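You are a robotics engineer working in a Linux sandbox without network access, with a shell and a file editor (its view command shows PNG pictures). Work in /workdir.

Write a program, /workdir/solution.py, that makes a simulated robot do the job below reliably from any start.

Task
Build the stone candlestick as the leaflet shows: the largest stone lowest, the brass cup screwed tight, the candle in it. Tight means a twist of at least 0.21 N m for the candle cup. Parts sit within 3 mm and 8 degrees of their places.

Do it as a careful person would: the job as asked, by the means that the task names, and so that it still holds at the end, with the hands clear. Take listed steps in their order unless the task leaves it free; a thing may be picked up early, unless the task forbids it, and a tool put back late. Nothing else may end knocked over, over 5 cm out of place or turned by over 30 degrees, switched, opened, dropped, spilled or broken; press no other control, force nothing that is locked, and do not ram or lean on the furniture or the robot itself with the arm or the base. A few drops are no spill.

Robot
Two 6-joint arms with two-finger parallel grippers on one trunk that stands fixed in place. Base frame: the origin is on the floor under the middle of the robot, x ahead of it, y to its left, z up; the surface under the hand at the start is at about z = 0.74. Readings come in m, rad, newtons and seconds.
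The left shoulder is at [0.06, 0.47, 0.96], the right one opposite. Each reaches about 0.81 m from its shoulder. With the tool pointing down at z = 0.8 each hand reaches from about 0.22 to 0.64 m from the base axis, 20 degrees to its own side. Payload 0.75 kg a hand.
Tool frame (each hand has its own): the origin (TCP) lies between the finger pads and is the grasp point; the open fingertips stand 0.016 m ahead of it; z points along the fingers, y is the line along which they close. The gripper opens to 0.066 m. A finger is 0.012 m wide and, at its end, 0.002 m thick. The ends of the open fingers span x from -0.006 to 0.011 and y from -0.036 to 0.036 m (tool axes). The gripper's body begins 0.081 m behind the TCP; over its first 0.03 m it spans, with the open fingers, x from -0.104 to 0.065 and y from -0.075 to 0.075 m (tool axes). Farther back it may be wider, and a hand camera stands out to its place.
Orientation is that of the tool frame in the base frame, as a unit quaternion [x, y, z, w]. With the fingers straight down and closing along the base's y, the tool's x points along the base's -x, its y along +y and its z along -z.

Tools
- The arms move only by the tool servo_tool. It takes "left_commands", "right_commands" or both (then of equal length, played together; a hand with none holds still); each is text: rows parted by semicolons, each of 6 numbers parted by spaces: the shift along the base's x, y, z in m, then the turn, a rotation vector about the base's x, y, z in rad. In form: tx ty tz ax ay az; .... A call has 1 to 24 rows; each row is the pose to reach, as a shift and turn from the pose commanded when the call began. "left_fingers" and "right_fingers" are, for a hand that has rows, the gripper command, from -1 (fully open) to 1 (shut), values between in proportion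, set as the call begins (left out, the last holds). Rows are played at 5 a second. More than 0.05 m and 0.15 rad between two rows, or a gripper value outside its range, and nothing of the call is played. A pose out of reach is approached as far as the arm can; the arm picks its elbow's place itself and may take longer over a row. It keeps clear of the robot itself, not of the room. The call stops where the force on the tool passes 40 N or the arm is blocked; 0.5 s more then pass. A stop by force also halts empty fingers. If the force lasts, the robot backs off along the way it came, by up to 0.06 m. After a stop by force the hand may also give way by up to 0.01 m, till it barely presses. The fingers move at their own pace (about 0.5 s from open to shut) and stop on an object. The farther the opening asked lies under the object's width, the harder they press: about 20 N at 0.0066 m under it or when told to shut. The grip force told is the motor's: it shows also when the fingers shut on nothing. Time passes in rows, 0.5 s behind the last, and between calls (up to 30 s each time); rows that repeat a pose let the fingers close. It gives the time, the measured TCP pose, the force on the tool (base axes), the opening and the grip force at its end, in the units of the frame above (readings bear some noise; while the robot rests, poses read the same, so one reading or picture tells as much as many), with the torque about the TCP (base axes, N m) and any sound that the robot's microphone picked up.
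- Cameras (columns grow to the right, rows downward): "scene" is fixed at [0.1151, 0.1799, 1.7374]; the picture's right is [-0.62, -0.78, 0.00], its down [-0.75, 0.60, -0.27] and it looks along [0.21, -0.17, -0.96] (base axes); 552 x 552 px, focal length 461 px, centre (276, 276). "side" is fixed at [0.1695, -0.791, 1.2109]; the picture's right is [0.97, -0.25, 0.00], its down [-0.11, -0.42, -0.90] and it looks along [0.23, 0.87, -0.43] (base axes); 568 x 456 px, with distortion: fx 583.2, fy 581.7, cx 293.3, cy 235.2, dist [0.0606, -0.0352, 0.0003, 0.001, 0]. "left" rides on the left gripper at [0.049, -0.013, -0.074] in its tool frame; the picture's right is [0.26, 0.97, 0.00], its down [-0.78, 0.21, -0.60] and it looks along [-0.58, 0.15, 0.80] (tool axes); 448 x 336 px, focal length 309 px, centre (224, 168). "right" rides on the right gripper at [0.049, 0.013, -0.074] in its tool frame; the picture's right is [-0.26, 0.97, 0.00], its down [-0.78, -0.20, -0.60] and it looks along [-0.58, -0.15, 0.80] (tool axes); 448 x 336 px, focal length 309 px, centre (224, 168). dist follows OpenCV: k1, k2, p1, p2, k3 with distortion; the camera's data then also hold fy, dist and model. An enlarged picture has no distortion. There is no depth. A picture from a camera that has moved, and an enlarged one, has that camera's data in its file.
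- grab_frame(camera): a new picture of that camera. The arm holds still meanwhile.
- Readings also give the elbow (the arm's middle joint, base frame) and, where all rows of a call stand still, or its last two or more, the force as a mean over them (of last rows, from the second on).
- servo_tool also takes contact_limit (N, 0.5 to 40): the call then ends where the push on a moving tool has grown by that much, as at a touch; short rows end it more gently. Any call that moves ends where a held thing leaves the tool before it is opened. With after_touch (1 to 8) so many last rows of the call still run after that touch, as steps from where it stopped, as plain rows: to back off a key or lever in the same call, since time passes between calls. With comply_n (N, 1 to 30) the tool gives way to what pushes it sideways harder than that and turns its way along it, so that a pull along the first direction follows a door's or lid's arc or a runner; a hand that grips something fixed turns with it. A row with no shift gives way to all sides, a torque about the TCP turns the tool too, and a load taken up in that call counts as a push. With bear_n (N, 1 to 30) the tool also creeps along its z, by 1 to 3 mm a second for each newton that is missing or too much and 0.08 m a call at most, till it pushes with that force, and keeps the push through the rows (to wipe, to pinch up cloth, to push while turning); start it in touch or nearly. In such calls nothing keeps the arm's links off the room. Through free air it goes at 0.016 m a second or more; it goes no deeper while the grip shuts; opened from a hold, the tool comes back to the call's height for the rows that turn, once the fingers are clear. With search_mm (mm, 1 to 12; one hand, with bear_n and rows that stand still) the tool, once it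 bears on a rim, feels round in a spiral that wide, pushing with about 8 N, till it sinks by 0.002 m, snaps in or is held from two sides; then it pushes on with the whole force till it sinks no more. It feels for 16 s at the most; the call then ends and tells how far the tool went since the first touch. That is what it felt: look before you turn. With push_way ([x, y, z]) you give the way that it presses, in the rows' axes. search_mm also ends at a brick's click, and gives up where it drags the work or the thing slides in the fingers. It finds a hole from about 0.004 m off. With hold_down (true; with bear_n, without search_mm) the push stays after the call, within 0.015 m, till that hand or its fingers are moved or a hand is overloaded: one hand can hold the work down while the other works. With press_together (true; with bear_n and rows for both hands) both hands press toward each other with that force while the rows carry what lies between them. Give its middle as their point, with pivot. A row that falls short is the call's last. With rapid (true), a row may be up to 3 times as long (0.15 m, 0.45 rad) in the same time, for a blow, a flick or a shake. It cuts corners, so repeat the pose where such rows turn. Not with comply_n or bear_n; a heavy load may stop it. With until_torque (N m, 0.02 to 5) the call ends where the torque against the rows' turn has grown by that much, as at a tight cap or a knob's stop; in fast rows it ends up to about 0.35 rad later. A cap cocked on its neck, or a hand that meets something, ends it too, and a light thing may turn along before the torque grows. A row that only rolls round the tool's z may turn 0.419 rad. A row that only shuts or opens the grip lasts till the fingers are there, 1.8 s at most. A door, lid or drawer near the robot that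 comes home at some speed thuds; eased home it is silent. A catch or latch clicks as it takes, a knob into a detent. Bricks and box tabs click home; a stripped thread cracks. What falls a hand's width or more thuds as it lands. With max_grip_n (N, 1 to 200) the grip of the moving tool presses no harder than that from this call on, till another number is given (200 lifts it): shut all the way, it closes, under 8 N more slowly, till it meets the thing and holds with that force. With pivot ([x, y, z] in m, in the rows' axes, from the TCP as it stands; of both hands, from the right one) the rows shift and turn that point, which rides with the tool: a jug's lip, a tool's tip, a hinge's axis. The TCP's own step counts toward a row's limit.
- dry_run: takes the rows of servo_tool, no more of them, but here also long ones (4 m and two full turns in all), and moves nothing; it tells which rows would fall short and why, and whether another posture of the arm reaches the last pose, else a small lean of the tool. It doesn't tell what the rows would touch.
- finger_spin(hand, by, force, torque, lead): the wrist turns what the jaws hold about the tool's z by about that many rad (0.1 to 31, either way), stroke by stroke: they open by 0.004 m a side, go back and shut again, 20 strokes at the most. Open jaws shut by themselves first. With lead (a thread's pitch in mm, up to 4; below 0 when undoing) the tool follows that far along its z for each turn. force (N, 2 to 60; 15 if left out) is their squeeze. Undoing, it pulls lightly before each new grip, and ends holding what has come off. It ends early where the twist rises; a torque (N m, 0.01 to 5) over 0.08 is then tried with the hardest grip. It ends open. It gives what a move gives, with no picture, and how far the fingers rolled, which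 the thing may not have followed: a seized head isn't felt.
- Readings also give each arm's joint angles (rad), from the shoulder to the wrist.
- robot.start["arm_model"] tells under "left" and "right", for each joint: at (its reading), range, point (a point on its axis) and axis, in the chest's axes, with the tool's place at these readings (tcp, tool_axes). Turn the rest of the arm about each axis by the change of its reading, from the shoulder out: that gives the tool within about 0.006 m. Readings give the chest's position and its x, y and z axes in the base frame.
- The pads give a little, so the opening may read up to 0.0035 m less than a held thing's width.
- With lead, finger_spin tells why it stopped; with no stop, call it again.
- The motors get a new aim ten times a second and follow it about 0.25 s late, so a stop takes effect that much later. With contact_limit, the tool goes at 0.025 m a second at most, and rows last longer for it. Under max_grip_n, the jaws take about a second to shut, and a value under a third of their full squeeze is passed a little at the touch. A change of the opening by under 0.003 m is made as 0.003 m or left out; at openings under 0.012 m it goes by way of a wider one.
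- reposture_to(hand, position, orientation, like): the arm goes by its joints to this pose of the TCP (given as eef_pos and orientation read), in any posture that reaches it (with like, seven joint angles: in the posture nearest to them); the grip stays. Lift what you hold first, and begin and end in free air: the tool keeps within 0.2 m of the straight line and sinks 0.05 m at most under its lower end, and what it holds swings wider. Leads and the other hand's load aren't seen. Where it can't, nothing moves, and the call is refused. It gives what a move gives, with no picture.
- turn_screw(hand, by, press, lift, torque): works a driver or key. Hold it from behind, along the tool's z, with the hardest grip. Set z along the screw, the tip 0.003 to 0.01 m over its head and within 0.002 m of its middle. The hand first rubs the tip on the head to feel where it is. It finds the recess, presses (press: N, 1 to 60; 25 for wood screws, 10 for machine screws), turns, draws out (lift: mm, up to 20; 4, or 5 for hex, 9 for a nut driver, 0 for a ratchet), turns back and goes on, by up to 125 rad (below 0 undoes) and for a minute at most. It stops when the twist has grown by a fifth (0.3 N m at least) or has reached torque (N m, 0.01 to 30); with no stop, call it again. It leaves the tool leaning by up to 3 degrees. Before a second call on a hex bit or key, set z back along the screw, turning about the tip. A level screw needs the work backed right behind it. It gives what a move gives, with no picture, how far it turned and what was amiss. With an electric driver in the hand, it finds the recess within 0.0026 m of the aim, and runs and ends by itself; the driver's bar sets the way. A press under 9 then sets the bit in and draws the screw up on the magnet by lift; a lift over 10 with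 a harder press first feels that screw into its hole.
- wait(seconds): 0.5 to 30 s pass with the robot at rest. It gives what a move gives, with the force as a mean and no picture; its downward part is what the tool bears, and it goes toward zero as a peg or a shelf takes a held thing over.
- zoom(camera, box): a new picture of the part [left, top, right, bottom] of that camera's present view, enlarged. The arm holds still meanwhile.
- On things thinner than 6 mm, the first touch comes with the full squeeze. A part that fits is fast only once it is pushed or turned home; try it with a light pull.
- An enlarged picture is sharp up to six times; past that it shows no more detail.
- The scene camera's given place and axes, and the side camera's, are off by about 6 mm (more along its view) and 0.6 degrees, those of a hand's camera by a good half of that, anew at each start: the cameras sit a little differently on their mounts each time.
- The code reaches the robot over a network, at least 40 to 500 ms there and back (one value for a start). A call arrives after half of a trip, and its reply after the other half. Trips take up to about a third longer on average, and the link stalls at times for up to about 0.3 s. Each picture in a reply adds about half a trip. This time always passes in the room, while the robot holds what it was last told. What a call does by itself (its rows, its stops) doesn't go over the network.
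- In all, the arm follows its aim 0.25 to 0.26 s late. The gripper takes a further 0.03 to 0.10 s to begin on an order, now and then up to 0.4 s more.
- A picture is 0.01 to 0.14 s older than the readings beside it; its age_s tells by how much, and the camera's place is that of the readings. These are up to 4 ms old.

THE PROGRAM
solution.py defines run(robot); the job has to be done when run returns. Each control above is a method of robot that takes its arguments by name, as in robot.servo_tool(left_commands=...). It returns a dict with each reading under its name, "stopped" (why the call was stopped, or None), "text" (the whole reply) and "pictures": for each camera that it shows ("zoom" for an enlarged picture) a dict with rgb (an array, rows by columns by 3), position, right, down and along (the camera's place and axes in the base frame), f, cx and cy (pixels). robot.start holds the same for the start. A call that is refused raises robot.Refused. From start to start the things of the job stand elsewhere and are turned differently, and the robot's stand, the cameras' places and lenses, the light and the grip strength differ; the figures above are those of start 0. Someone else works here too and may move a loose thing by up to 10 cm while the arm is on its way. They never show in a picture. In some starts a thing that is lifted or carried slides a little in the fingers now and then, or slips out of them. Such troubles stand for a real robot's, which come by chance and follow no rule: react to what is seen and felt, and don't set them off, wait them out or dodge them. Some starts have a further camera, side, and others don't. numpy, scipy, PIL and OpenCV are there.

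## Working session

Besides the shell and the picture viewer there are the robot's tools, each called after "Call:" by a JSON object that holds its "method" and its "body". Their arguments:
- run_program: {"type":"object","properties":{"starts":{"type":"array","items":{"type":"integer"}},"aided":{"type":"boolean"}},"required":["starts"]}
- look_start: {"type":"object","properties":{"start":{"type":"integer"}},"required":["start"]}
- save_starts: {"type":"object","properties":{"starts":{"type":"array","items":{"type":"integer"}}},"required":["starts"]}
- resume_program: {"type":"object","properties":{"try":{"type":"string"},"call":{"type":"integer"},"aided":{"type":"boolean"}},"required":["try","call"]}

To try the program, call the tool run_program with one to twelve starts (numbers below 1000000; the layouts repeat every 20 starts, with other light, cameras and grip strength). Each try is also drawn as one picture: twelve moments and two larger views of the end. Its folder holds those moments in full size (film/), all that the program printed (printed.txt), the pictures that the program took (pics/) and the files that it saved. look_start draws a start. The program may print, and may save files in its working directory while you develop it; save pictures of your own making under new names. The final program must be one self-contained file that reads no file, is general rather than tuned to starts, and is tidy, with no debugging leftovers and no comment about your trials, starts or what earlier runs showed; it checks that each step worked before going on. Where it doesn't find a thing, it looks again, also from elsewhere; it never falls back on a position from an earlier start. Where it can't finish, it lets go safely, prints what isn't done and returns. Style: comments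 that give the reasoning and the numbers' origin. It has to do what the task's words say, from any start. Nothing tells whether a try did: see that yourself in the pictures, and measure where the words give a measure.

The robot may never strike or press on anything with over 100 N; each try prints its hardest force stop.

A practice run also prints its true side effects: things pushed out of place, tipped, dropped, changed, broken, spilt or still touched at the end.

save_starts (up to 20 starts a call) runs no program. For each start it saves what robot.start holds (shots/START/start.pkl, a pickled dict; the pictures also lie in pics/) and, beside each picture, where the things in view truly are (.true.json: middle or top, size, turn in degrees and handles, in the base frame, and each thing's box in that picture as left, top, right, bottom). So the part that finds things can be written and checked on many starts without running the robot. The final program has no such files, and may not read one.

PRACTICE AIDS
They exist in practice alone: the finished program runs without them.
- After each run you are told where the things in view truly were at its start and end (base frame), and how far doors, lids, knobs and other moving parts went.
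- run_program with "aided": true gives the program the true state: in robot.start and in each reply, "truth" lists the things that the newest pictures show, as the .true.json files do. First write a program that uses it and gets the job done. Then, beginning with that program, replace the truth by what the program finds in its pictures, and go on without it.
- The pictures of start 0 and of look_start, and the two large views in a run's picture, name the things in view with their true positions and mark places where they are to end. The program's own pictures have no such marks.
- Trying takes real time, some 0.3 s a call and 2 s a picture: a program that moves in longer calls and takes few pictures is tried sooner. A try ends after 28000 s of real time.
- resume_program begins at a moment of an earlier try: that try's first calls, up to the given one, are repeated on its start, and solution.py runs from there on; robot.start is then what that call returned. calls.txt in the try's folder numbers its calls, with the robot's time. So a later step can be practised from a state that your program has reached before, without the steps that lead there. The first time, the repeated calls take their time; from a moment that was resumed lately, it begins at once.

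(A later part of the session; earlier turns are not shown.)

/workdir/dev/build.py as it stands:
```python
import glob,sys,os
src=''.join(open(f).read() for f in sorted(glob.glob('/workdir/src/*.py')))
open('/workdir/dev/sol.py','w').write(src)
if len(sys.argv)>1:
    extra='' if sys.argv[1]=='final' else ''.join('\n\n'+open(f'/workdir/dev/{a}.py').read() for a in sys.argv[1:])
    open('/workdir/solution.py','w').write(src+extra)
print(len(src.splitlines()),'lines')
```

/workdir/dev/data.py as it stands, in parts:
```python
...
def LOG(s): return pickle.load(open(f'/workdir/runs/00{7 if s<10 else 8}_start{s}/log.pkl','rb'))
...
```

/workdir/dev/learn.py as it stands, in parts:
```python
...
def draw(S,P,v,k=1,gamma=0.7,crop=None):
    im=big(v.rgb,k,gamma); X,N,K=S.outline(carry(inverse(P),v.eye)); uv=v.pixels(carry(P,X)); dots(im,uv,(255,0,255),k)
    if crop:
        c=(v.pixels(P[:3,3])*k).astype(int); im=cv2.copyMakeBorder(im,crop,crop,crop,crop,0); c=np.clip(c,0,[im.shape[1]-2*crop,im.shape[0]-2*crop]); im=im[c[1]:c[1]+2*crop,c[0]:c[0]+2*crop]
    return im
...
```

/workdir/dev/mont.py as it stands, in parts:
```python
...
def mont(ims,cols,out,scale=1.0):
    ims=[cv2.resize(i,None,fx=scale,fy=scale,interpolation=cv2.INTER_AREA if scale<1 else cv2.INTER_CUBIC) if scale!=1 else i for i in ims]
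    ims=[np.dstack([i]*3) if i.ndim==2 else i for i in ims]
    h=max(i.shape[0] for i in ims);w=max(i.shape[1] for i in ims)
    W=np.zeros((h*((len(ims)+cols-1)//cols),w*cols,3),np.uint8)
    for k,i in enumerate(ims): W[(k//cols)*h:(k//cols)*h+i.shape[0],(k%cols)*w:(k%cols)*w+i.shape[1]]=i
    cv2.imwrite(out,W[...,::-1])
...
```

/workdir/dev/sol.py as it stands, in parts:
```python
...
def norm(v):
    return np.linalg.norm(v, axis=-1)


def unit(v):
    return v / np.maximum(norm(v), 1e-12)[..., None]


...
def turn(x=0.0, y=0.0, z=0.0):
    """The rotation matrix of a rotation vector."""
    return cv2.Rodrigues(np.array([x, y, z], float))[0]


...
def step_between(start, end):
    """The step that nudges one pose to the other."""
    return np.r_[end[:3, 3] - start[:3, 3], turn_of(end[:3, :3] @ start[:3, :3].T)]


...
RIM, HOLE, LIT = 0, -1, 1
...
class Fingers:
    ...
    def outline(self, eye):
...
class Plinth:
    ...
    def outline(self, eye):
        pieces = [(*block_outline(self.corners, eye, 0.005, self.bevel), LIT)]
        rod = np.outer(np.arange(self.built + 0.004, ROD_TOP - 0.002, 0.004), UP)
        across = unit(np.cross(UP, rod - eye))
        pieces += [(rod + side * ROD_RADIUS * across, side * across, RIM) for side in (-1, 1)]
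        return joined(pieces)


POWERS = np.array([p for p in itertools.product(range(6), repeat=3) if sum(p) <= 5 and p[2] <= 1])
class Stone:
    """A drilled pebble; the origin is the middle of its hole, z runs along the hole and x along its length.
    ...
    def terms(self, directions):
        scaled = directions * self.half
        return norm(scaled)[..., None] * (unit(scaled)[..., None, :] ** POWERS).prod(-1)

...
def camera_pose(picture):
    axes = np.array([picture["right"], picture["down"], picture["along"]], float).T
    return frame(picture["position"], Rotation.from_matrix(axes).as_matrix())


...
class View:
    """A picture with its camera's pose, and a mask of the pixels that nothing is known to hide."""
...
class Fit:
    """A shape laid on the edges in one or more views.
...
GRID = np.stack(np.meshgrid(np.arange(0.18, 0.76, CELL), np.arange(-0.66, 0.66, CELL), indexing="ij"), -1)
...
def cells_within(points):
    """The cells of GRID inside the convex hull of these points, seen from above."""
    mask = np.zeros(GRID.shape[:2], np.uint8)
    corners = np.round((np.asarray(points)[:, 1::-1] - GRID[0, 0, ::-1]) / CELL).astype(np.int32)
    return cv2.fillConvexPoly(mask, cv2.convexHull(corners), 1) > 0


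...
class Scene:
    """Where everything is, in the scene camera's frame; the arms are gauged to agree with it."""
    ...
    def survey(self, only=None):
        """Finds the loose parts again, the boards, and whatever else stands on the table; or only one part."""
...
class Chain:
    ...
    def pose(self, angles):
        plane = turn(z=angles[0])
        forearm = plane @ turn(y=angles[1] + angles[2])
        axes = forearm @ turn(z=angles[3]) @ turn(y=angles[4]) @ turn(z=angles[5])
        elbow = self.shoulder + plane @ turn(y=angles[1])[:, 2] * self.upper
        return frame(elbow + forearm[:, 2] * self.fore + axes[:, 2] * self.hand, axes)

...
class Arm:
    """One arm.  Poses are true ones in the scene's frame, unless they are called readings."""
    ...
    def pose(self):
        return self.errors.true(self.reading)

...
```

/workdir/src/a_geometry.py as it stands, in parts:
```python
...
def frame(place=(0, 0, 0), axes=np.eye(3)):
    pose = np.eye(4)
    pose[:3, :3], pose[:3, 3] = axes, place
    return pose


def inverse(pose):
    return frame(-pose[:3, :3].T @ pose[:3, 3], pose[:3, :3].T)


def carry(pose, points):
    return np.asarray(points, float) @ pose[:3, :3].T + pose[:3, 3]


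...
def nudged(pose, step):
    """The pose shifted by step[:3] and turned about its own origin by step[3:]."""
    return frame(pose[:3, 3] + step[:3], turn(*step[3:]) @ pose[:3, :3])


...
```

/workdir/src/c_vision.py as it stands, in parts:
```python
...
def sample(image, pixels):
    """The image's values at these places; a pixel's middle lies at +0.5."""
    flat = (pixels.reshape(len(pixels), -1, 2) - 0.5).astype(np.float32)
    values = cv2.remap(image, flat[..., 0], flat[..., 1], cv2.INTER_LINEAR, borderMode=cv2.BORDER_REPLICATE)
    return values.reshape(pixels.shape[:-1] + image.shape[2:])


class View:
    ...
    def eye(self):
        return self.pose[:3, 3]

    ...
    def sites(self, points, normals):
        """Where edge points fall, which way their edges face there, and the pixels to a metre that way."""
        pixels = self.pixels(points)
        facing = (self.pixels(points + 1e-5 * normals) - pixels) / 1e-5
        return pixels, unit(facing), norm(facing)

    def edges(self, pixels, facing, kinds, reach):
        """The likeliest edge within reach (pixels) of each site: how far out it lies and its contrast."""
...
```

View /tmp/a.png

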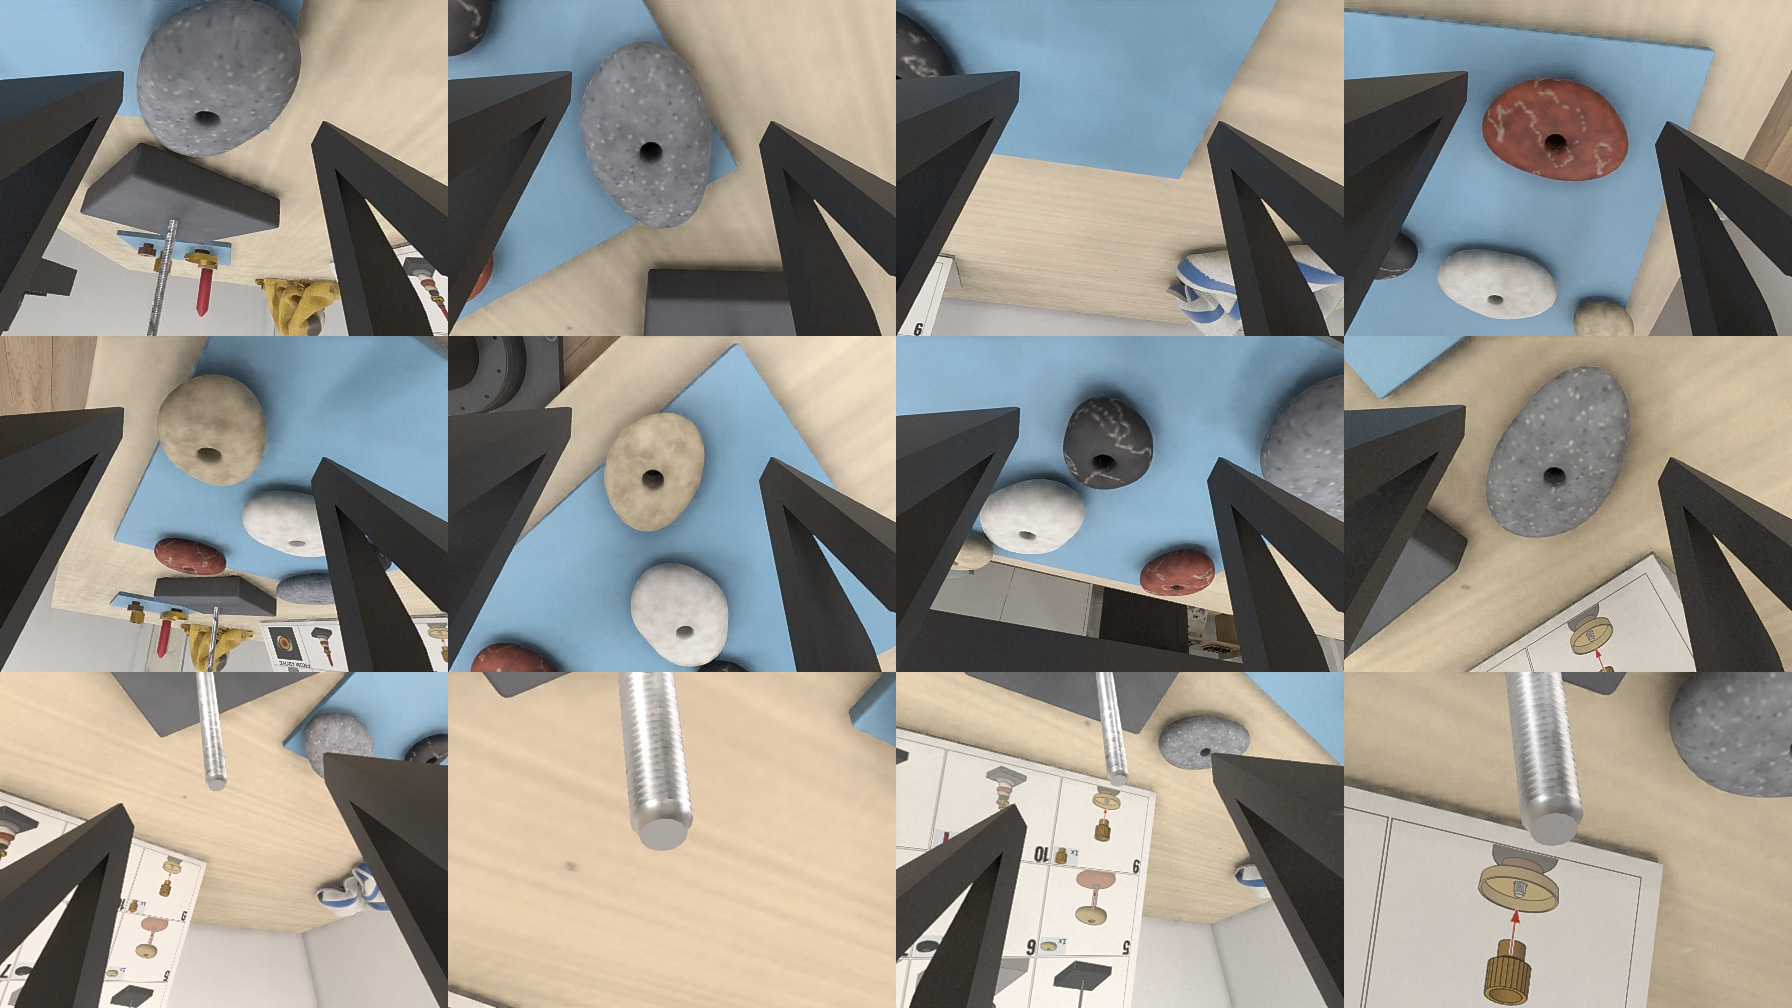

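```bash
cd /workdir && python3 dev/build.py && cat > dev/s3.py <<'E'
from learn import *
import sol
SZ=dict(grey=(86,55,24),white=(75,52,22),red=(66,46,21),tan=(56,42,19),black=(46,37,18))
M0=pickle.load(open('dev/stones0.pkl','rb'))
def mkview(d):
    v=View(d['pic'],d['pose']); v.open=np.unpackbits(d['open'])[:v.open.size].reshape(v.open.shape).astype(np.float32); v.tool=d['tool']; return v
if __name__=='__main__':
  ims=[]
  for s in (14,15):
    D=pickle.load(open(f'runs/009_start{s}/dev.pkl','rb'))
    for k in SZ:
        L=[d for d in D if d.get('part')==k+' stone']
        if not L or (s==14 and k=='white'): continue
        S=Stone(*M0[k]); V=[mkview(d) for d in L]; t=L[0]['truth']; P0,T0=L[0]['plinth']
        g=L[0]['guess'].copy(); g[:3,:3]=turn(z=np.radians(t['yaw'])); g[2,3]=np.mean(t['foot_top_z'])
        f=Fit(S,g,V,[.005]*3+[.05,.05,.1],.006)
        print(s,k,round(f.match,2),(f.pose[:3,3]-g[:3,3])*1000,np.degrees(step_between(g,f.pose)[3:]))
        for v in V:
            h=Fit(S,f.pose,[v],[.003]*3+[.05]*3,.002); d=step_between(f.pose,h.pose); print('    ',round(h.match,2),d[:3]*1000,np.degrees(d[3:]),'along',(d[:3]@unit(f.pose[:3,3]-v.eye)*1000).round(1), 'el',np.degrees(np.arcsin(unit(v.eye-f.pose[:3,3])[2])).round())
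        ims+=[draw(S,f.pose,v,2,crop=190) for v in V[::2]]
  mont(ims[:15],5,'/tmp/a.png')
E
python3 dev/s3.py; ls /tmp/stoneviews.pkl
```

```text
955 lines
14 grey 0.55 [-1.48  1.68 -1.05] [-0.49  0.48 -2.14]
     0.55 [-0.22  0.65  0.64] [-1.8  -0.23  0.4 ] along -0.9 el 37.0
     0.66 [ 0.64 -0.04  0.47] [-3.69 -2.37  1.2 ] along -0.4 el 63.0
     0.6 [-1.13 -0.83  0.6 ] [ 0.87 -0.06 -0.33] along -1.3 el 39.0
     0.64 [ 0.49 -0.5  -0.32] [-1.96 -1.52 -0.19] along 0.4 el 68.0
14 red 0.53 [-3.2   0.37 -3.05] [ 0.48  4.29 -2.08]
     0.68 [ 2.93 -0.97  2.17] [-2.6  -0.84 -1.  ] along -3.7 el 38.0
     0.57 [ 0.47 -0.5   2.19] [ 1.57 -1.61  2.76] along -2.2 el 63.0
     0.63 [ 1.51 -0.93  1.27] [-2.37 -0.27 -0.87] along -2.0 el 40.0
     0.72 [-1.84 -0.27  3.86] [-3.54  4.21  0.69] along -4.3 el 68.0
14 tan 0.52 [-2.72  0.76 -1.58] [-1.37 -2.17  1.79]
     0.7 [-0.34  1.6   1.07] [-0.29  0.02 -1.18] along -1.9 el 38.0
     0.72 [ 0.73 -1.37  0.97] [ 4.8   1.38 -2.01] along -1.5 el 61.0
     0.63 [ 1.38 -2.94  1.93] [ 1.63 -0.91  2.69] along -3.7 el 39.0
     0.59 [ 0.    0.69 -0.01] [ 1.38 -2.46 -5.58] along -0.2 el 69.0
14 black 0.51 [-2.62  0.74 -1.86] [-0.68 -2.11  9.62]
     0.76 [-1.42 -0.14  0.65] [-1.74 -2.11  4.25] along -1.5 el 37.0
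     0.65 [ 0.66 -1.51  2.15] [ 1.59  4.54 -8.3 ] along -2.7 el 59.0
     0.72 [2.24 0.12 0.96] [ -3.46   4.36 -16.16] along -2.3 el 44.0
     0.63 [-2.08 -0.73  4.03] [-2.67  3.13 -5.7 ] along -4.5 el 68.0
15 grey 0.61 [ 0.55  0.68 -0.98] [ 0.61 -0.95 -1.69]
     0.69 [-0.43  0.66  0.53] [-0.32 -0.05  1.18] along -0.9 el 38.0
     0.64 [-0.36  0.04  0.2 ] [ 0.34  0.71 -0.57] along -0.3 el 65.0
     0.62 [-0.38  1.68  1.38] [ 0.43 -0.13  0.36] along -2.2 el 45.0
     0.66 [-0.93  0.42  2.49] [0.51 4.47 1.8 ] along -2.7 el 70.0
15 red 0.55 [ 2.54 -0.15 -1.18] [-3.58 -2.88  1.3 ]
     0.62 [-0.06  0.78  0.57] [-0.21  0.14  2.28] along -1.0 el 42.0
     0.58 [ 0.43 -0.12  0.84] [ 1.1  -0.48 -0.37] along -0.6 el 60.0
     0.61 [-0.04  0.13  0.18] [ 0.72 -0.14 -0.38] along -0.2 el 44.0
     0.56 [-0.06  0.02 -0.73] [ 2.49 -1.34 -2.13] along 0.7 el 69.0
15 tan 0.61 [-0.81 -4.34 -2.19] [ 2.72 -1.93 -3.14]
     0.72 [-0.3  -2.37  1.87] [-1.16  1.05  1.56] along -3.0 el 41.0
     0.63 [ 0.34 -0.87  1.82] [-1.6   0.32  1.94] along -2.0 el 61.0
     0.6 [ 0.4  -1.52  1.48] [-0.68  1.26  2.26] along -2.1 el 47.0
     0.58 [ 0.05 -0.44  1.46] [-1.32 -0.78  1.64] along -1.5 el 71.0
15 black 0.47 [-2.17 -2.91 -2.54] [-2.87  0.48  4.21]
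     0.71 [ 1.   -2.88  1.59] [ 5.77  1.96 -5.29] along -3.3 el 39.0
     0.62 [-0.53  2.52  3.65] [ 0.69 -0.12 -8.37] along -4.4 el 58.0
     0.68 [ 2.04 -0.8   0.77] [-1.34  2.73 -6.42] along -1.6 el 43.0
     0.58 [-1.37 -0.47  3.09] [-0.24  0.9  -0.91] along -3.4 el 69.0
/tmp/stoneviews.pkl
```

View /tmp/a.png

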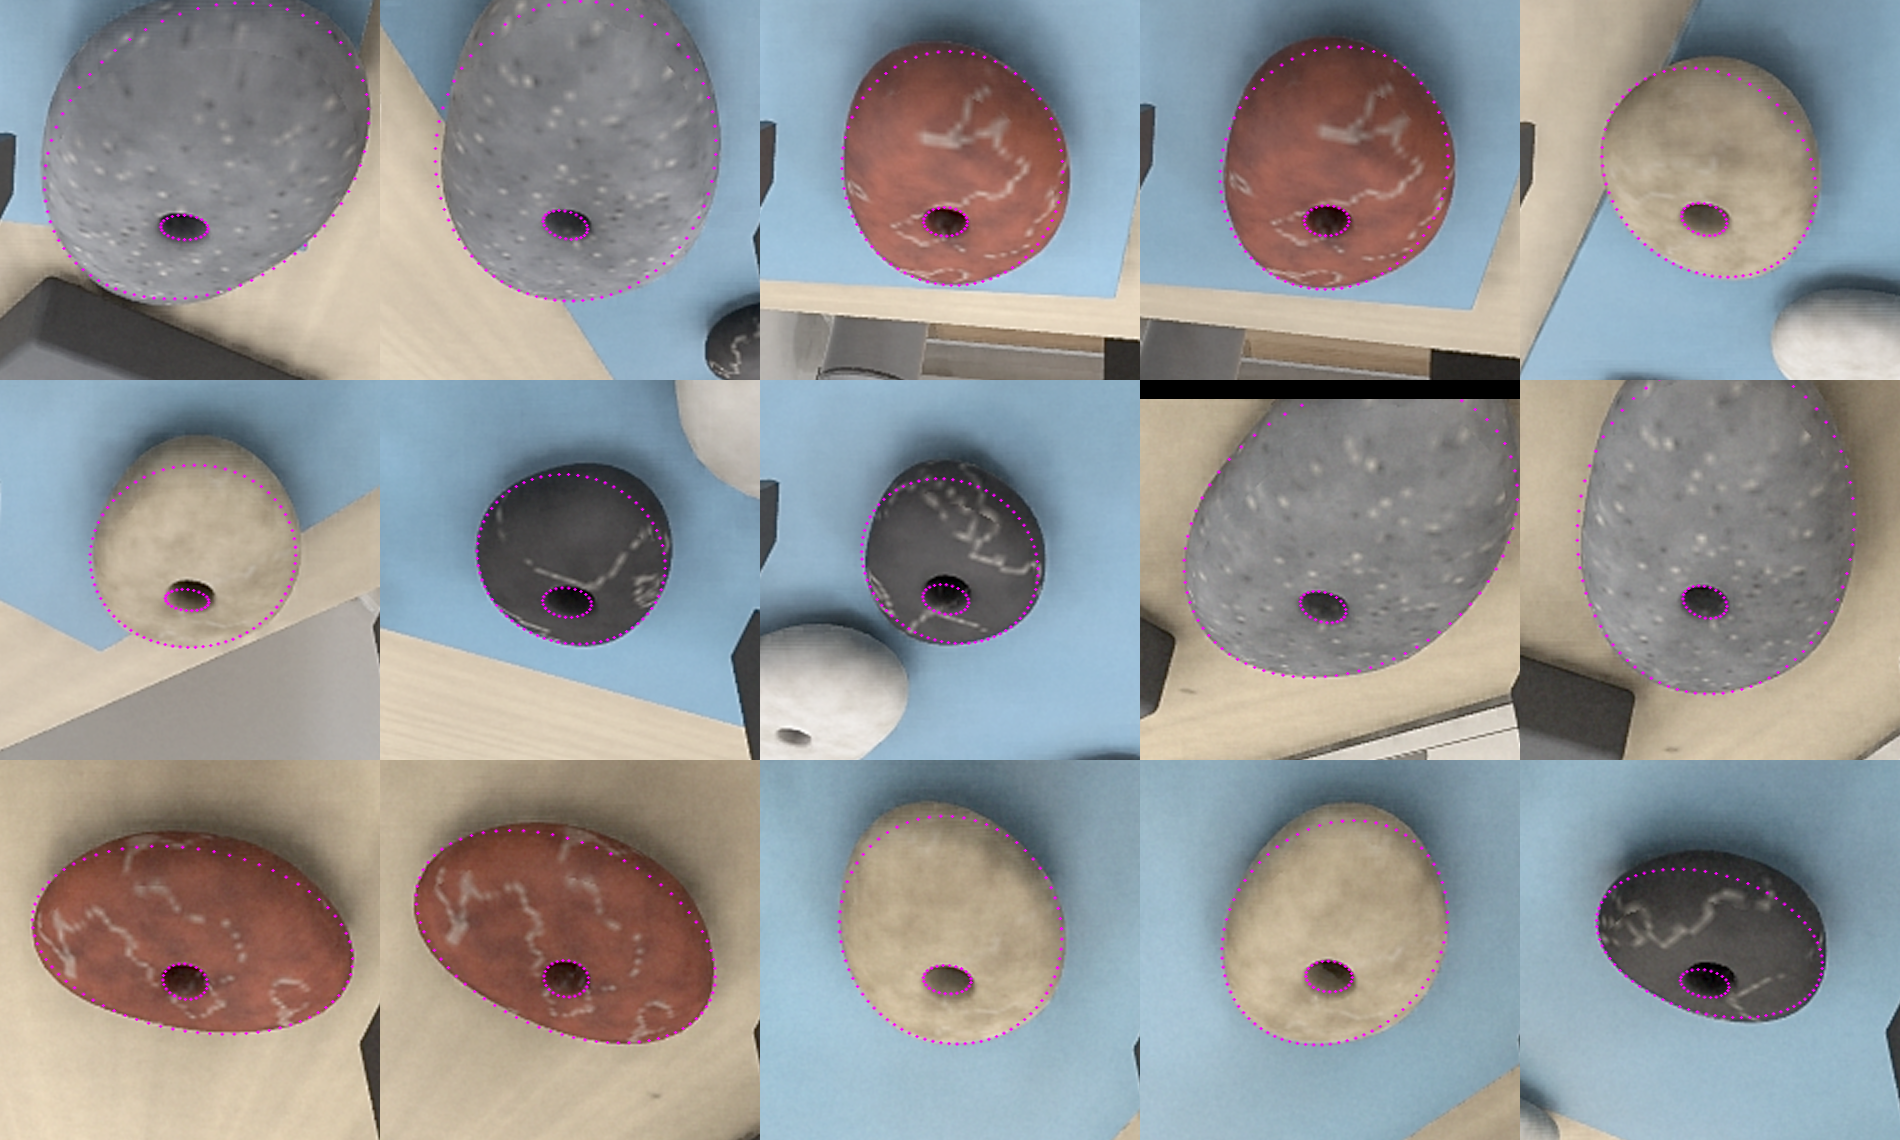

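```bash
cd /workdir && cp /tmp/stoneviews.pkl dev/stoneviews.pkl && cat > dev/s4.py <<'E'
from learn import *
from s3 import mkview,SZ
import glob
D0=pickle.load(open('dev/stoneviews.pkl','rb')); ims=[]; M={}
def learn2(S,groups,reaches,reg=0.03):
    """groups: pose prior doubt views[(view,k)] ; each view gets its own small offset"""
    n=len(POWERS); deg=POWERS.sum(1); nv=sum(len(g['views']) for g in groups)
    for g in groups: g.setdefault('off',[np.zeros(6) for v in g['views']])
    for reach in reaches:
        N=n+4+6*len(groups)+6*nv; H=np.zeros((N,N)); b=np.zeros(N); q=n+4+6*len(groups); allr=[]
        for i,g in enumerate(groups):
            gi=n+4+6*i+np.arange(6); pr=1/np.square(g['doubt']); H[gi,gi]+=pr; b[gi]+=pr*step_between(g['pose'],g['prior']); g['res']=[]
            for j,v in enumerate(g['views']):
                P=nudged(g['pose'],g['off'][j]); eye=carry(inverse(P),v.eye); X,Nl,K=S.outline(eye); R=P[:3,:3]
                A=X@R.T; Nw=Nl@R.T; px,fa,sc=v.sites(A+P[:3,3],Nw); rp=max(2,round(reach/1000*np.median(sc))); o,c=v.edges(px,fa,K,rp); ok=sample(v.open,px)>.99
                Js=np.zeros((len(X),n+4)); m=K==RIM; Js[m,:n]=S.terms(Nl[m]); h=~m; out=unit(X[h]*[1,1,0])
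                Js[h,n]=(Nl[h]*out).sum(1); Js[h,n+1]=Nl[h,2]; Js[h,n+2:]=Nl[h,2:3]*X[h,:2]
                Jp=np.c_[Nw,np.cross(A,Nw)]; J=np.c_[Js,Jp,Jp]; w=np.clip((c-.01)/.03,0,1)*ok/np.maximum(.5/sc,.00012)**2/(1+(o/(rp/3))**2)*g.get('w',1)
                vi=q+np.arange(6); q+=6; idx=np.r_[np.arange(n+4),gi,vi]; H[np.ix_(idx,idx)]+=J.T@(J*w[:,None]); b[idx]+=J.T@(w*o/sc)
                pr=1/np.square(g['slack']); H[vi,vi]+=pr; b[vi]-=pr*g['off'][j]; g['res'].append(np.percentile(abs((o/sc)[ok&m]),[50,90])*1000)
        pr=1/(reg*np.where(deg<=3,2,1))**2; H[np.arange(n),np.arange(n)]+=pr; b[:n]-=pr*S.factors
        # poles
        for z in (1,-1):
            d=np.array([[0,0,z*1.]]); T=S.terms(d)[0]; w=1/.00015**2; H[:n,:n]+=w*np.outer(T,T); b[:n]+=w*T*(S.half[2]-S.reach(d)[0])
        pm=1/np.array([.001,.002,.1,.1])**2; j=n+np.arange(4); H[j,j]+=pm; b[j[2:]]-=1/.01**2*S.mouth[2:]; H[j[2:],j[2:]]+=1/.01**2
        x=np.linalg.solve(H,b); S.factors=S.factors+x[:n]; S.mouth=S.mouth+x[n:n+4]; q=n+4+6*len(groups)
        for i,g in enumerate(groups):
            g['pose']=nudged(g['pose'],x[n+4+6*i:n+10+6*i])
            for j in range(len(g['views'])): g['off'][j]=g['off'][j]+x[q:q+6]; q+=6
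    print('mouth',S.mouth*[1000,1000,57,57],'ext',1000*S.reach(np.vstack([np.eye(3),-np.eye(3)])))
if __name__=='__main__':
  for k,x in D0.items():
    h=np.array(SZ[k])/2000; S=Stone(h,np.zeros(len(POWERS)),[.0045,h[2]-.001,0,0]); G=[]
    for s,pic,pose,op,t in x:
        if t['tilt']: continue
        v=View(pic,pose); v.open=op.astype(np.float32)
        P=frame([*t['centre'][:2],np.mean(t['foot_top_z'])],turn(z=np.radians(t['yaw'])))
        G.append(dict(views=[v],pose=P,prior=P,doubt=[.002,.002,.0005,.002,.002,.008],slack=[1e-5]*6,s=s,w=.5))
    n0=len(G)
    for s in (14,15):
        L=[d for d in pickle.load(open(f'runs/009_start{s}/dev.pkl','rb')) if d.get('part')==k+' stone']
        if not L or (s==14 and k=='white'): continue
        t=L[0]['truth']; P=L[0]['guess'].copy(); P[:3,:3]=turn(z=np.radians(t['yaw'])); P[2,3]=np.mean(t['foot_top_z']); V=[mkview(d) for d in L]
        f=Fit(S,P,V,[.005,.005,.001,.01,.01,.01],.006)
        G.append(dict(views=V,pose=f.pose,prior=P,doubt=[.005,.005,.001,.004,.004,.008],slack=[.0003]*3+[.002]*3,s=s))
    learn2(S,G,(5,5,4,4,3,3,2.5,2,2,1.5,1,1,.7,.5,.5)); M[k]=S
    print(k,np.median([g['res'][0] for g in G[:n0]],0))
    for g in G[n0:]: print('  ',step_between(g['prior'],g['pose'])*[1000,1000,1000,57,57,57],np.ravel(g['res']),np.abs(g['off']).max(0)*[1000,1000,1000,57,57,57]); ims+=[draw(S,nudged(g['pose'],o),v,2,crop=190) for v,o in zip(g['views'][::2],g['off'][::2])]
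  pickle.dump({k:(S.half,S.factors,S.mouth) for k,S in M.items()},open('dev/stones1.pkl','wb'))
  mont(ims[:15],5,'/tmp/a.png')
E
python3 dev/s4.py
```

```text
Traceback (most recent call last):
  File "/workdir/dev/s4.py", line 46, in <module>
    learn2(S,G,(5,5,4,4,3,3,2.5,2,2,1.5,1,1,.7,.5,.5)); M[k]=S
    ~~~~~~^^^^^^^^^^^^^^^^^^^^^^^^^^^^^^^^^^^^^^^^^^^^
  File "/workdir/dev/s4.py", line 20, in learn2
    pr=1/np.square(g['slack']); H[vi,vi]+=pr; b[vi]-=pr*g['off'][j]; g['res'].append(np.percentile(abs((o/sc)[ok&m]),[50,90])*1000)
                                                                                     ~~~~~~~~~~~~~^^^^^^^^^^^^^^^^^^^^^^^^^^^
IndexError: index -1 is out of bounds for axis 0 with size 0
```

View /tmp/a.png

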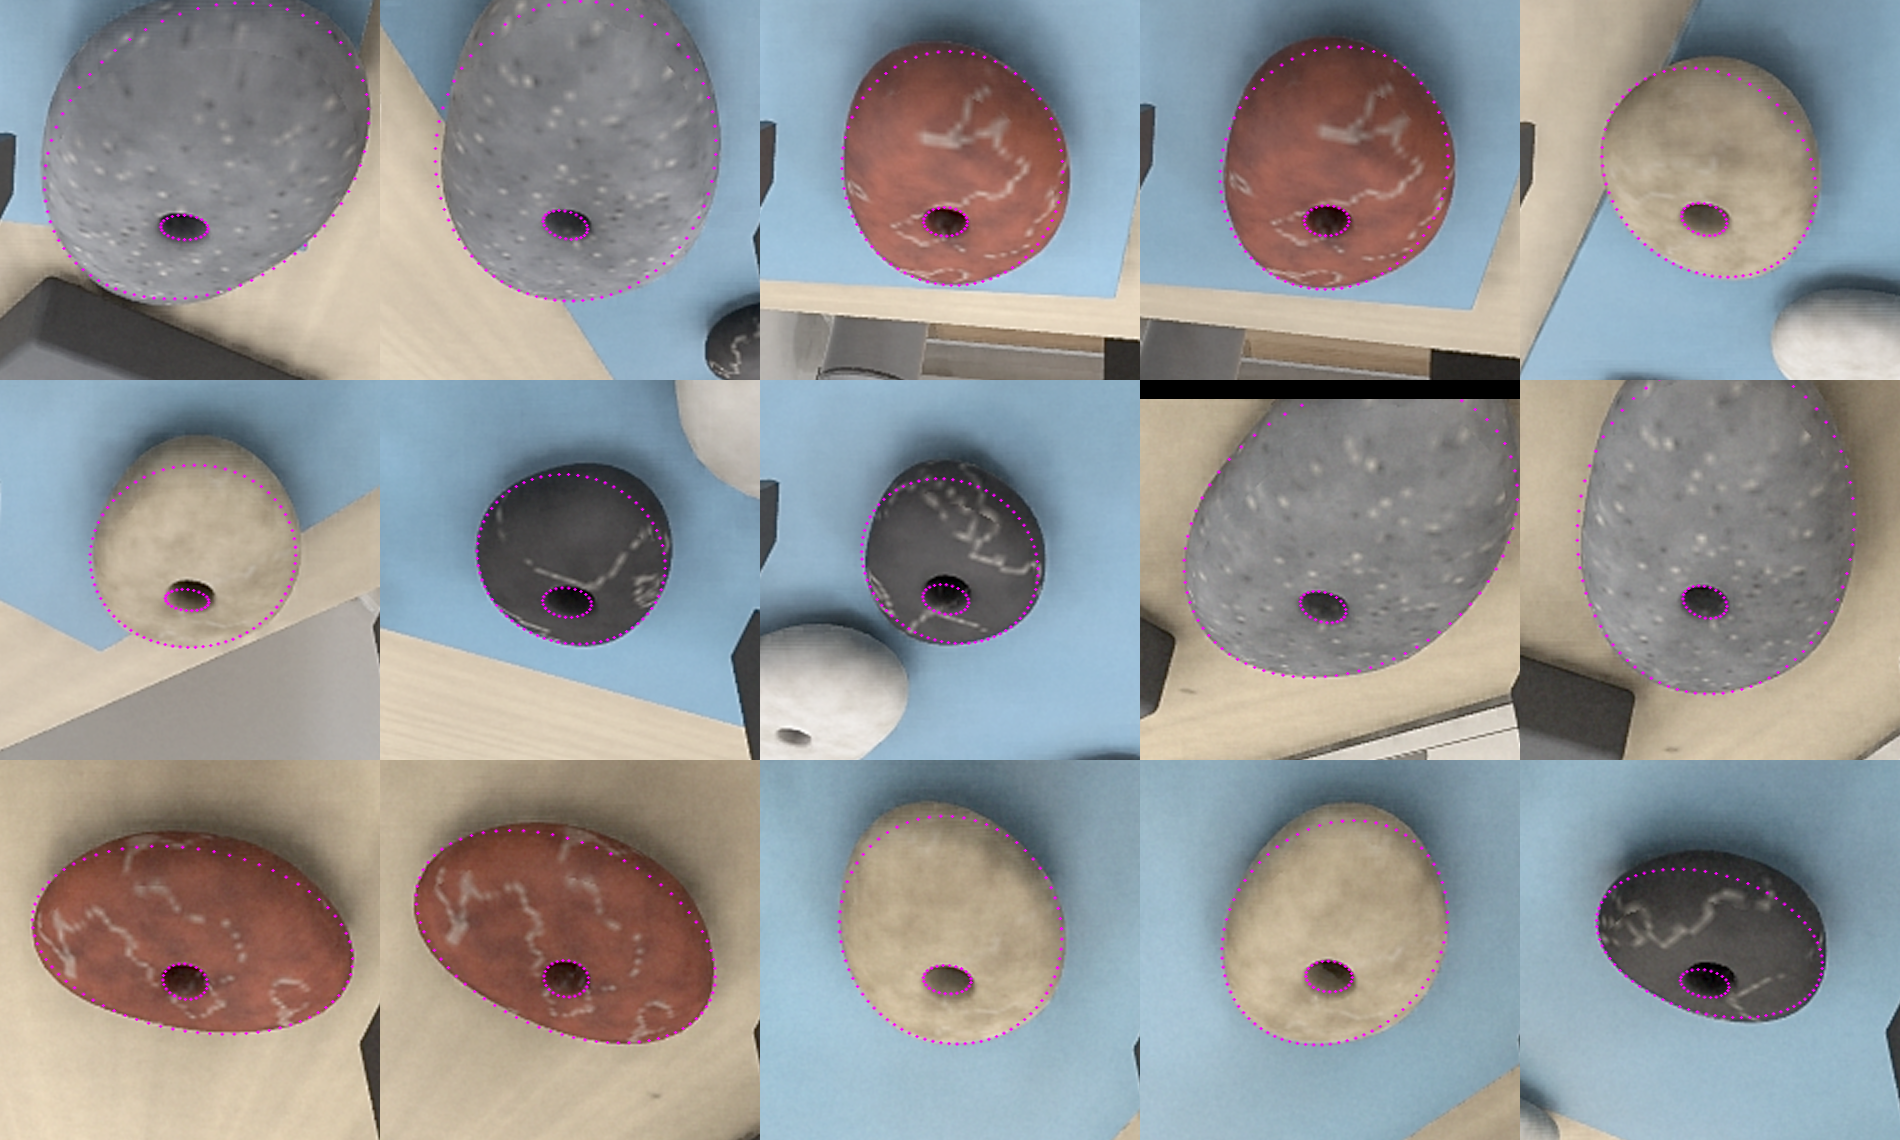

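```bash
cd /workdir && python3 - <<'E'
import pickle
for s in range(20):
    st=pickle.load(open(f'shots/{s}/start.pkl','rb'))
    print(s,{k:(round(p['f']),p['rgb'].shape[1],round(p['cx']),'dist' in p) for k,p in st['pictures'].items()})
E
sed -i 's/np.percentile(abs((o\/sc)\[ok&m\]),\[50,90\])/np.percentile(np.r_[0,abs((o\/sc)[ok\&m])],[50,90])/' dev/s4.py && python3 dev/s4.py
```

```text
0 {'scene': (461, 552, 276, False), 'right': (309, 448, 224, False), 'left': (309, 448, 224, False), 'side': (583, 568, 293, True)}
1 {'scene': (515, 552, 276, False), 'right': (309, 448, 224, False), 'left': (309, 448, 224, False), 'side': (489, 568, 293, True)}
2 {'scene': (592, 552, 276, False), 'right': (309, 448, 224, False), 'left': (309, 448, 224, False), 'side': (512, 568, 293, True)}
3 {'scene': (509, 552, 276, False), 'right': (309, 448, 224, False), 'left': (309, 448, 224, False), 'side': (618, 568, 293, True)}
4 {'scene': (468, 552, 276, False), 'right': (309, 448, 224, False), 'left': (309, 448, 224, False), 'side': (527, 568, 293, True)}
5 {'scene': (710, 552, 276, False), 'right': (309, 448, 224, False), 'left': (309, 448, 224, False), 'side': (609, 568, 293, True)}
6 {'scene': (468, 552, 276, False), 'right': (309, 448, 224, False), 'left': (309, 448, 224, False), 'side': (517, 568, 293, True)}
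7 {'scene': (473, 552, 276, False), 'right': (309, 448, 224, False), 'left': (309, 448, 224, False), 'side': (618, 568, 293, True)}
8 {'scene': (501, 552, 276, False), 'right': (309, 448, 224, False), 'left': (309, 448, 224, False), 'side': (612, 568, 293, True)}
9 {'scene': (758, 552, 276, False), 'right': (309, 448, 224, False), 'left': (309, 448, 224, False), 'side': (510, 568, 293, True)}
10 {'scene': (758, 552, 276, False), 'right': (309, 448, 224, False), 'left': (309, 448, 224, False), 'side': (564, 568, 293, True)}
11 {'scene': (520, 552, 276, False), 'right': (309, 448, 224, False), 'left': (309, 448, 224, False), 'side': (488, 568, 293, True)}
12 {'scene': (541, 552, 276, False), 'right': (309, 448, 224, False), 'left': (309, 448, 224, False), 'side': (618, 568, 293, True)}
13 {'scene': (499, 552, 276, False), 'right': (309, 448, 224, False), 'left': (309, 448, 224, False), 'side': (494, 568, 293, True)}
14 {'scene': (558, 552, 276, False), 'right': (309, 448, 224, False), 'left': (309, 448, 224, False), 'side': (552, 568, 293, True)}
15 {'scene': (424, 552, 276, False), 'right': (309, 448, 224, False), 'left': (309, 448, 224, False), 'side': (469, 568, 293, True)}
16 {'scene': (671, 552, 276, False), 'right': (309, 448, 224, False), 'left': (309, 448, 224, False), 'side': (530, 568, 293, True)}
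17 {'scene': (514, 552, 276, False), 'right': (309, 448, 224, False), 'left': (309, 448, 224, False), 'side': (604, 568, 293, True)}
18 {'scene': (678, 552, 276, False), 'right': (309, 448, 224, False), 'left': (309, 448, 224, False), 'side': (505, 568, 293, True)}
19 {'scene': (511, 552, 276, False), 'right': (309, 448, 224, False), 'left': (309, 448, 224, False), 'side': (496, 568, 293, True)}
mouth [ 4.63  7.69 -0.86 -0.3 ] ext [46.01 27.24 12.31 42.39 29.31 12.3 ]
grey [0.12 0.36]
   [-1.5   1.73  0.27 -0.52 -0.09  0.2 ] [0.12 0.35 0.11 0.23 0.11 0.56 0.09 0.33] [0.56 0.28 0.3  0.24 0.08 0.11]
   [ 0.58  0.36  0.08 -0.25 -0.32  0.2 ] [0.1  0.28 0.07 0.22 0.15 0.59 0.07 0.24] [0.38 0.36 0.15 0.1  0.08 0.1 ]
mouth [ 4.41  8.02 -0.6  -0.02] ext [37.76 26.81 11.23 39.08 26.08 11.24]
white [0.11 0.31]
mouth [ 4.59  7.01  1.07 -1.84] ext [34.63 24.89 11.43 32.6  22.63 11.45]
red [0.09 0.24]
   [-1.56  0.26 -0.15  0.16  0.54  1.03] [0.12 0.32 0.1  0.2  0.11 0.25 0.09 0.31] [0.82 0.79 0.21 0.05 0.19 0.08]
   [ 2.13  0.19  0.38 -0.96 -0.19 -0.14] [0.12 0.39 0.1  0.2  0.12 0.32 0.08 0.2 ] [0.33 0.71 0.35 0.11 0.09 0.04]
mouth [ 4.69  5.45 -2.26 -0.62] ext [29.72 21.62 10.28 27.87 21.35 10.47]
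tan [0.17 0.58]
   [-3.    0.59  0.61 -0.3   0.07  0.82] [0.13 0.25 0.12 0.49 0.17 0.37 0.08 0.28] [0.56 1.77 0.49 0.28 0.18 0.03]
   [-1.4  -4.36  0.51  0.74  0.05 -0.25] [0.1  0.23 0.08 0.19 0.07 0.2  0.05 0.23] [0.2  0.54 0.49 0.11 0.06 0.11]
mouth [ 4.81  5.79 -0.61  0.68] ext [23.28 18.22 10.19 23.91 20.09 10.47]
black [0.07 0.2 ]
   [-2.51  1.1  -0.06  0.24  0.08  0.08] [0.16 0.27 0.1  0.21 0.13 0.3  0.06 0.19] [1.34 0.76 0.15 0.06 0.19 0.04]
   [-1.39 -3.27 -0.75 -0.12  0.05  0.12] [0.18 0.32 0.1  0.39 0.1  0.25 0.06 0.18] [0.77 1.47 0.29 0.1  0.08 0.08]
```

```bash
cd /workdir && python3 dev/mkparts.py dev/stones1.pkl && python3 dev/build.py && cat dev/sv1.py | head -20 && cat > dev/off.py <<'E'
"""offline scenes from the data set -> dev/scenes.pkl"""
from data import *
import sol
from sol import *
class Fake:
    def __init__(s,n):
        s.start=pickle.load(open(f'shots/{n}/start.pkl','rb'))
def scene_of(n):
    r=Fake(n); sc=Scene(r); d=pickle.load(open('dev/scenes.pkl','rb'))[n]
    sc.boards,sc.ground,sc.clutter=d['maps']
    for p,q in zip([sc.plinth]+sc.parts,d['poses']): p.pose=q
    return r,sc,[Arm(r,s,sc) for s in ('left','right')]
def chart(sc,extra=None):
    im=np.full(GRID.shape[:2]+(3,),90,np.uint8); im[sc.ground]=(225,205,170); im[sc.boards]=(130,180,220)
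    for p,c in zip([sc.plinth]+sc.parts,[(70,70,70),(130,130,140),(255,255,255),(170,60,50),(170,150,100),(0,0,0),(110,70,40),(200,160,0),(160,120,0),(220,0,40)]):
        if p.pose is not None: im[cells_within(carry(p.pose,p.skin))]=c
    for y in (.47,-.47):
        for r in (.56,.66): im[np.abs(norm(GRID-[.06,y])-r)<.001]=(0,150,0) if r<.6 else (255,0,0)
    if extra: extra(im)
    return np.ascontiguousarray(im[15:240,50:-50][::-1,::-1])
if __name__=='__main__':
    out={}
    for n in range(20):
        L=LOG(n); r=Fake(n); sc=Scene(r); T=[e for e in L if e['tag']=='tile'][:3]
        sc.tiles=lambda:[View(e['pic'],camera_pose(e['pic'])) for e in T]
        sc.survey(); out[n]=dict(maps=(sc.boards,sc.ground,sc.clutter),poses=[p.pose for p in [sc.plinth]+sc.parts]); print(n,[p.name for p in [sc.plinth]+sc.parts if p.pose is None],end=' ')
    pickle.dump(out,open('dev/scenes.pkl','wb'))
    mont([chart(scene_of(n)[1]) for n in range(20)],4,'/tmp/a.png',0.85)
E
python3 dev/off.py
```

```text
955 lines
from data import *
from sol import *
import time
R={}; ims=[]
class Rb: pass
for s in range(20):
    T=[e for e in LOG(s) if e.get('tag') in('tile','scene')]; tr=truth(T[0]); views=[View(e['pic'],camera_pose(e['pic'])) for e in T[1:]]; t0=time.time(); off=None; o=''
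    rb=Rb(); rb.start=dict(pictures=dict(scene=T[0]['pic'])); S=Scene(rb); S.survey(views)
    for p in [S.plinth]+S.parts:
        k=p.name.replace(' stone','').replace('drip ','')
        if p.pose is None: o+=f' {k}:NONE'; continue
        d=(p.pose[:2,3]-tr[k]['centre'][:2])*1000
        if off is None: off=d
        e=norm(d-off); ye=np.degrees(wrap(heading(p.pose)-np.radians(tr[k]['yaw'])))
        R.setdefault(k,[]).append((p.fit.merit,p.fit.match))
        if e>12 or (isinstance(p.shape,Stone) and abs(ye)>10): o+=f' {k}: e{e:.0f} y{ye:.0f}'
    print(s,f'{time.time()-t0:.1f}s',off.round(),o)
    tone,src=Look(views).flat(TABLE+.004); im=np.dstack([np.clip(170+tone[...,0]*140,0,255)]*3)*(src>=0)[...,None]
    im[S.boards]*=[.7,.8,1.2]; im[S.clutter]*=[1.2,.6,.6]; im[~S.ground&~S.clutter]*=[.6,1.2,.6]; ims.append(np.clip(im,0,255).astype(np.uint8)[::-1,::-1])
for k,v in R.items(): print(k,np.sort(v,0)[[0,1,10]].T.ravel())Traceback (most recent call last):
  File "/workdir/dev/off.py", line 24, in <module>
    L=LOG(n); r=Fake(n); sc=Scene(r); T=[e for e in L if e['tag']=='tile'][:3]
                                                         ~^^^^^^^
KeyError: 'tag'
```

```bash
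cd /workdir && sed -i "s/e\['tag'\]=='tile'/e.get('tag')=='tile'/" dev/off.py && python3 dev/off.py
```

```text
0 [] 1 ['white stone', 'tan stone'] 2 [] 3 [] 4 [] 5 [] 6 [] 7 ['white stone'] 8 [] 9 [] 10 [] 11 [] 12 [] 13 [] 14 [] 15 [] 16 [] 17 [] 18 [] 19 [] 
```

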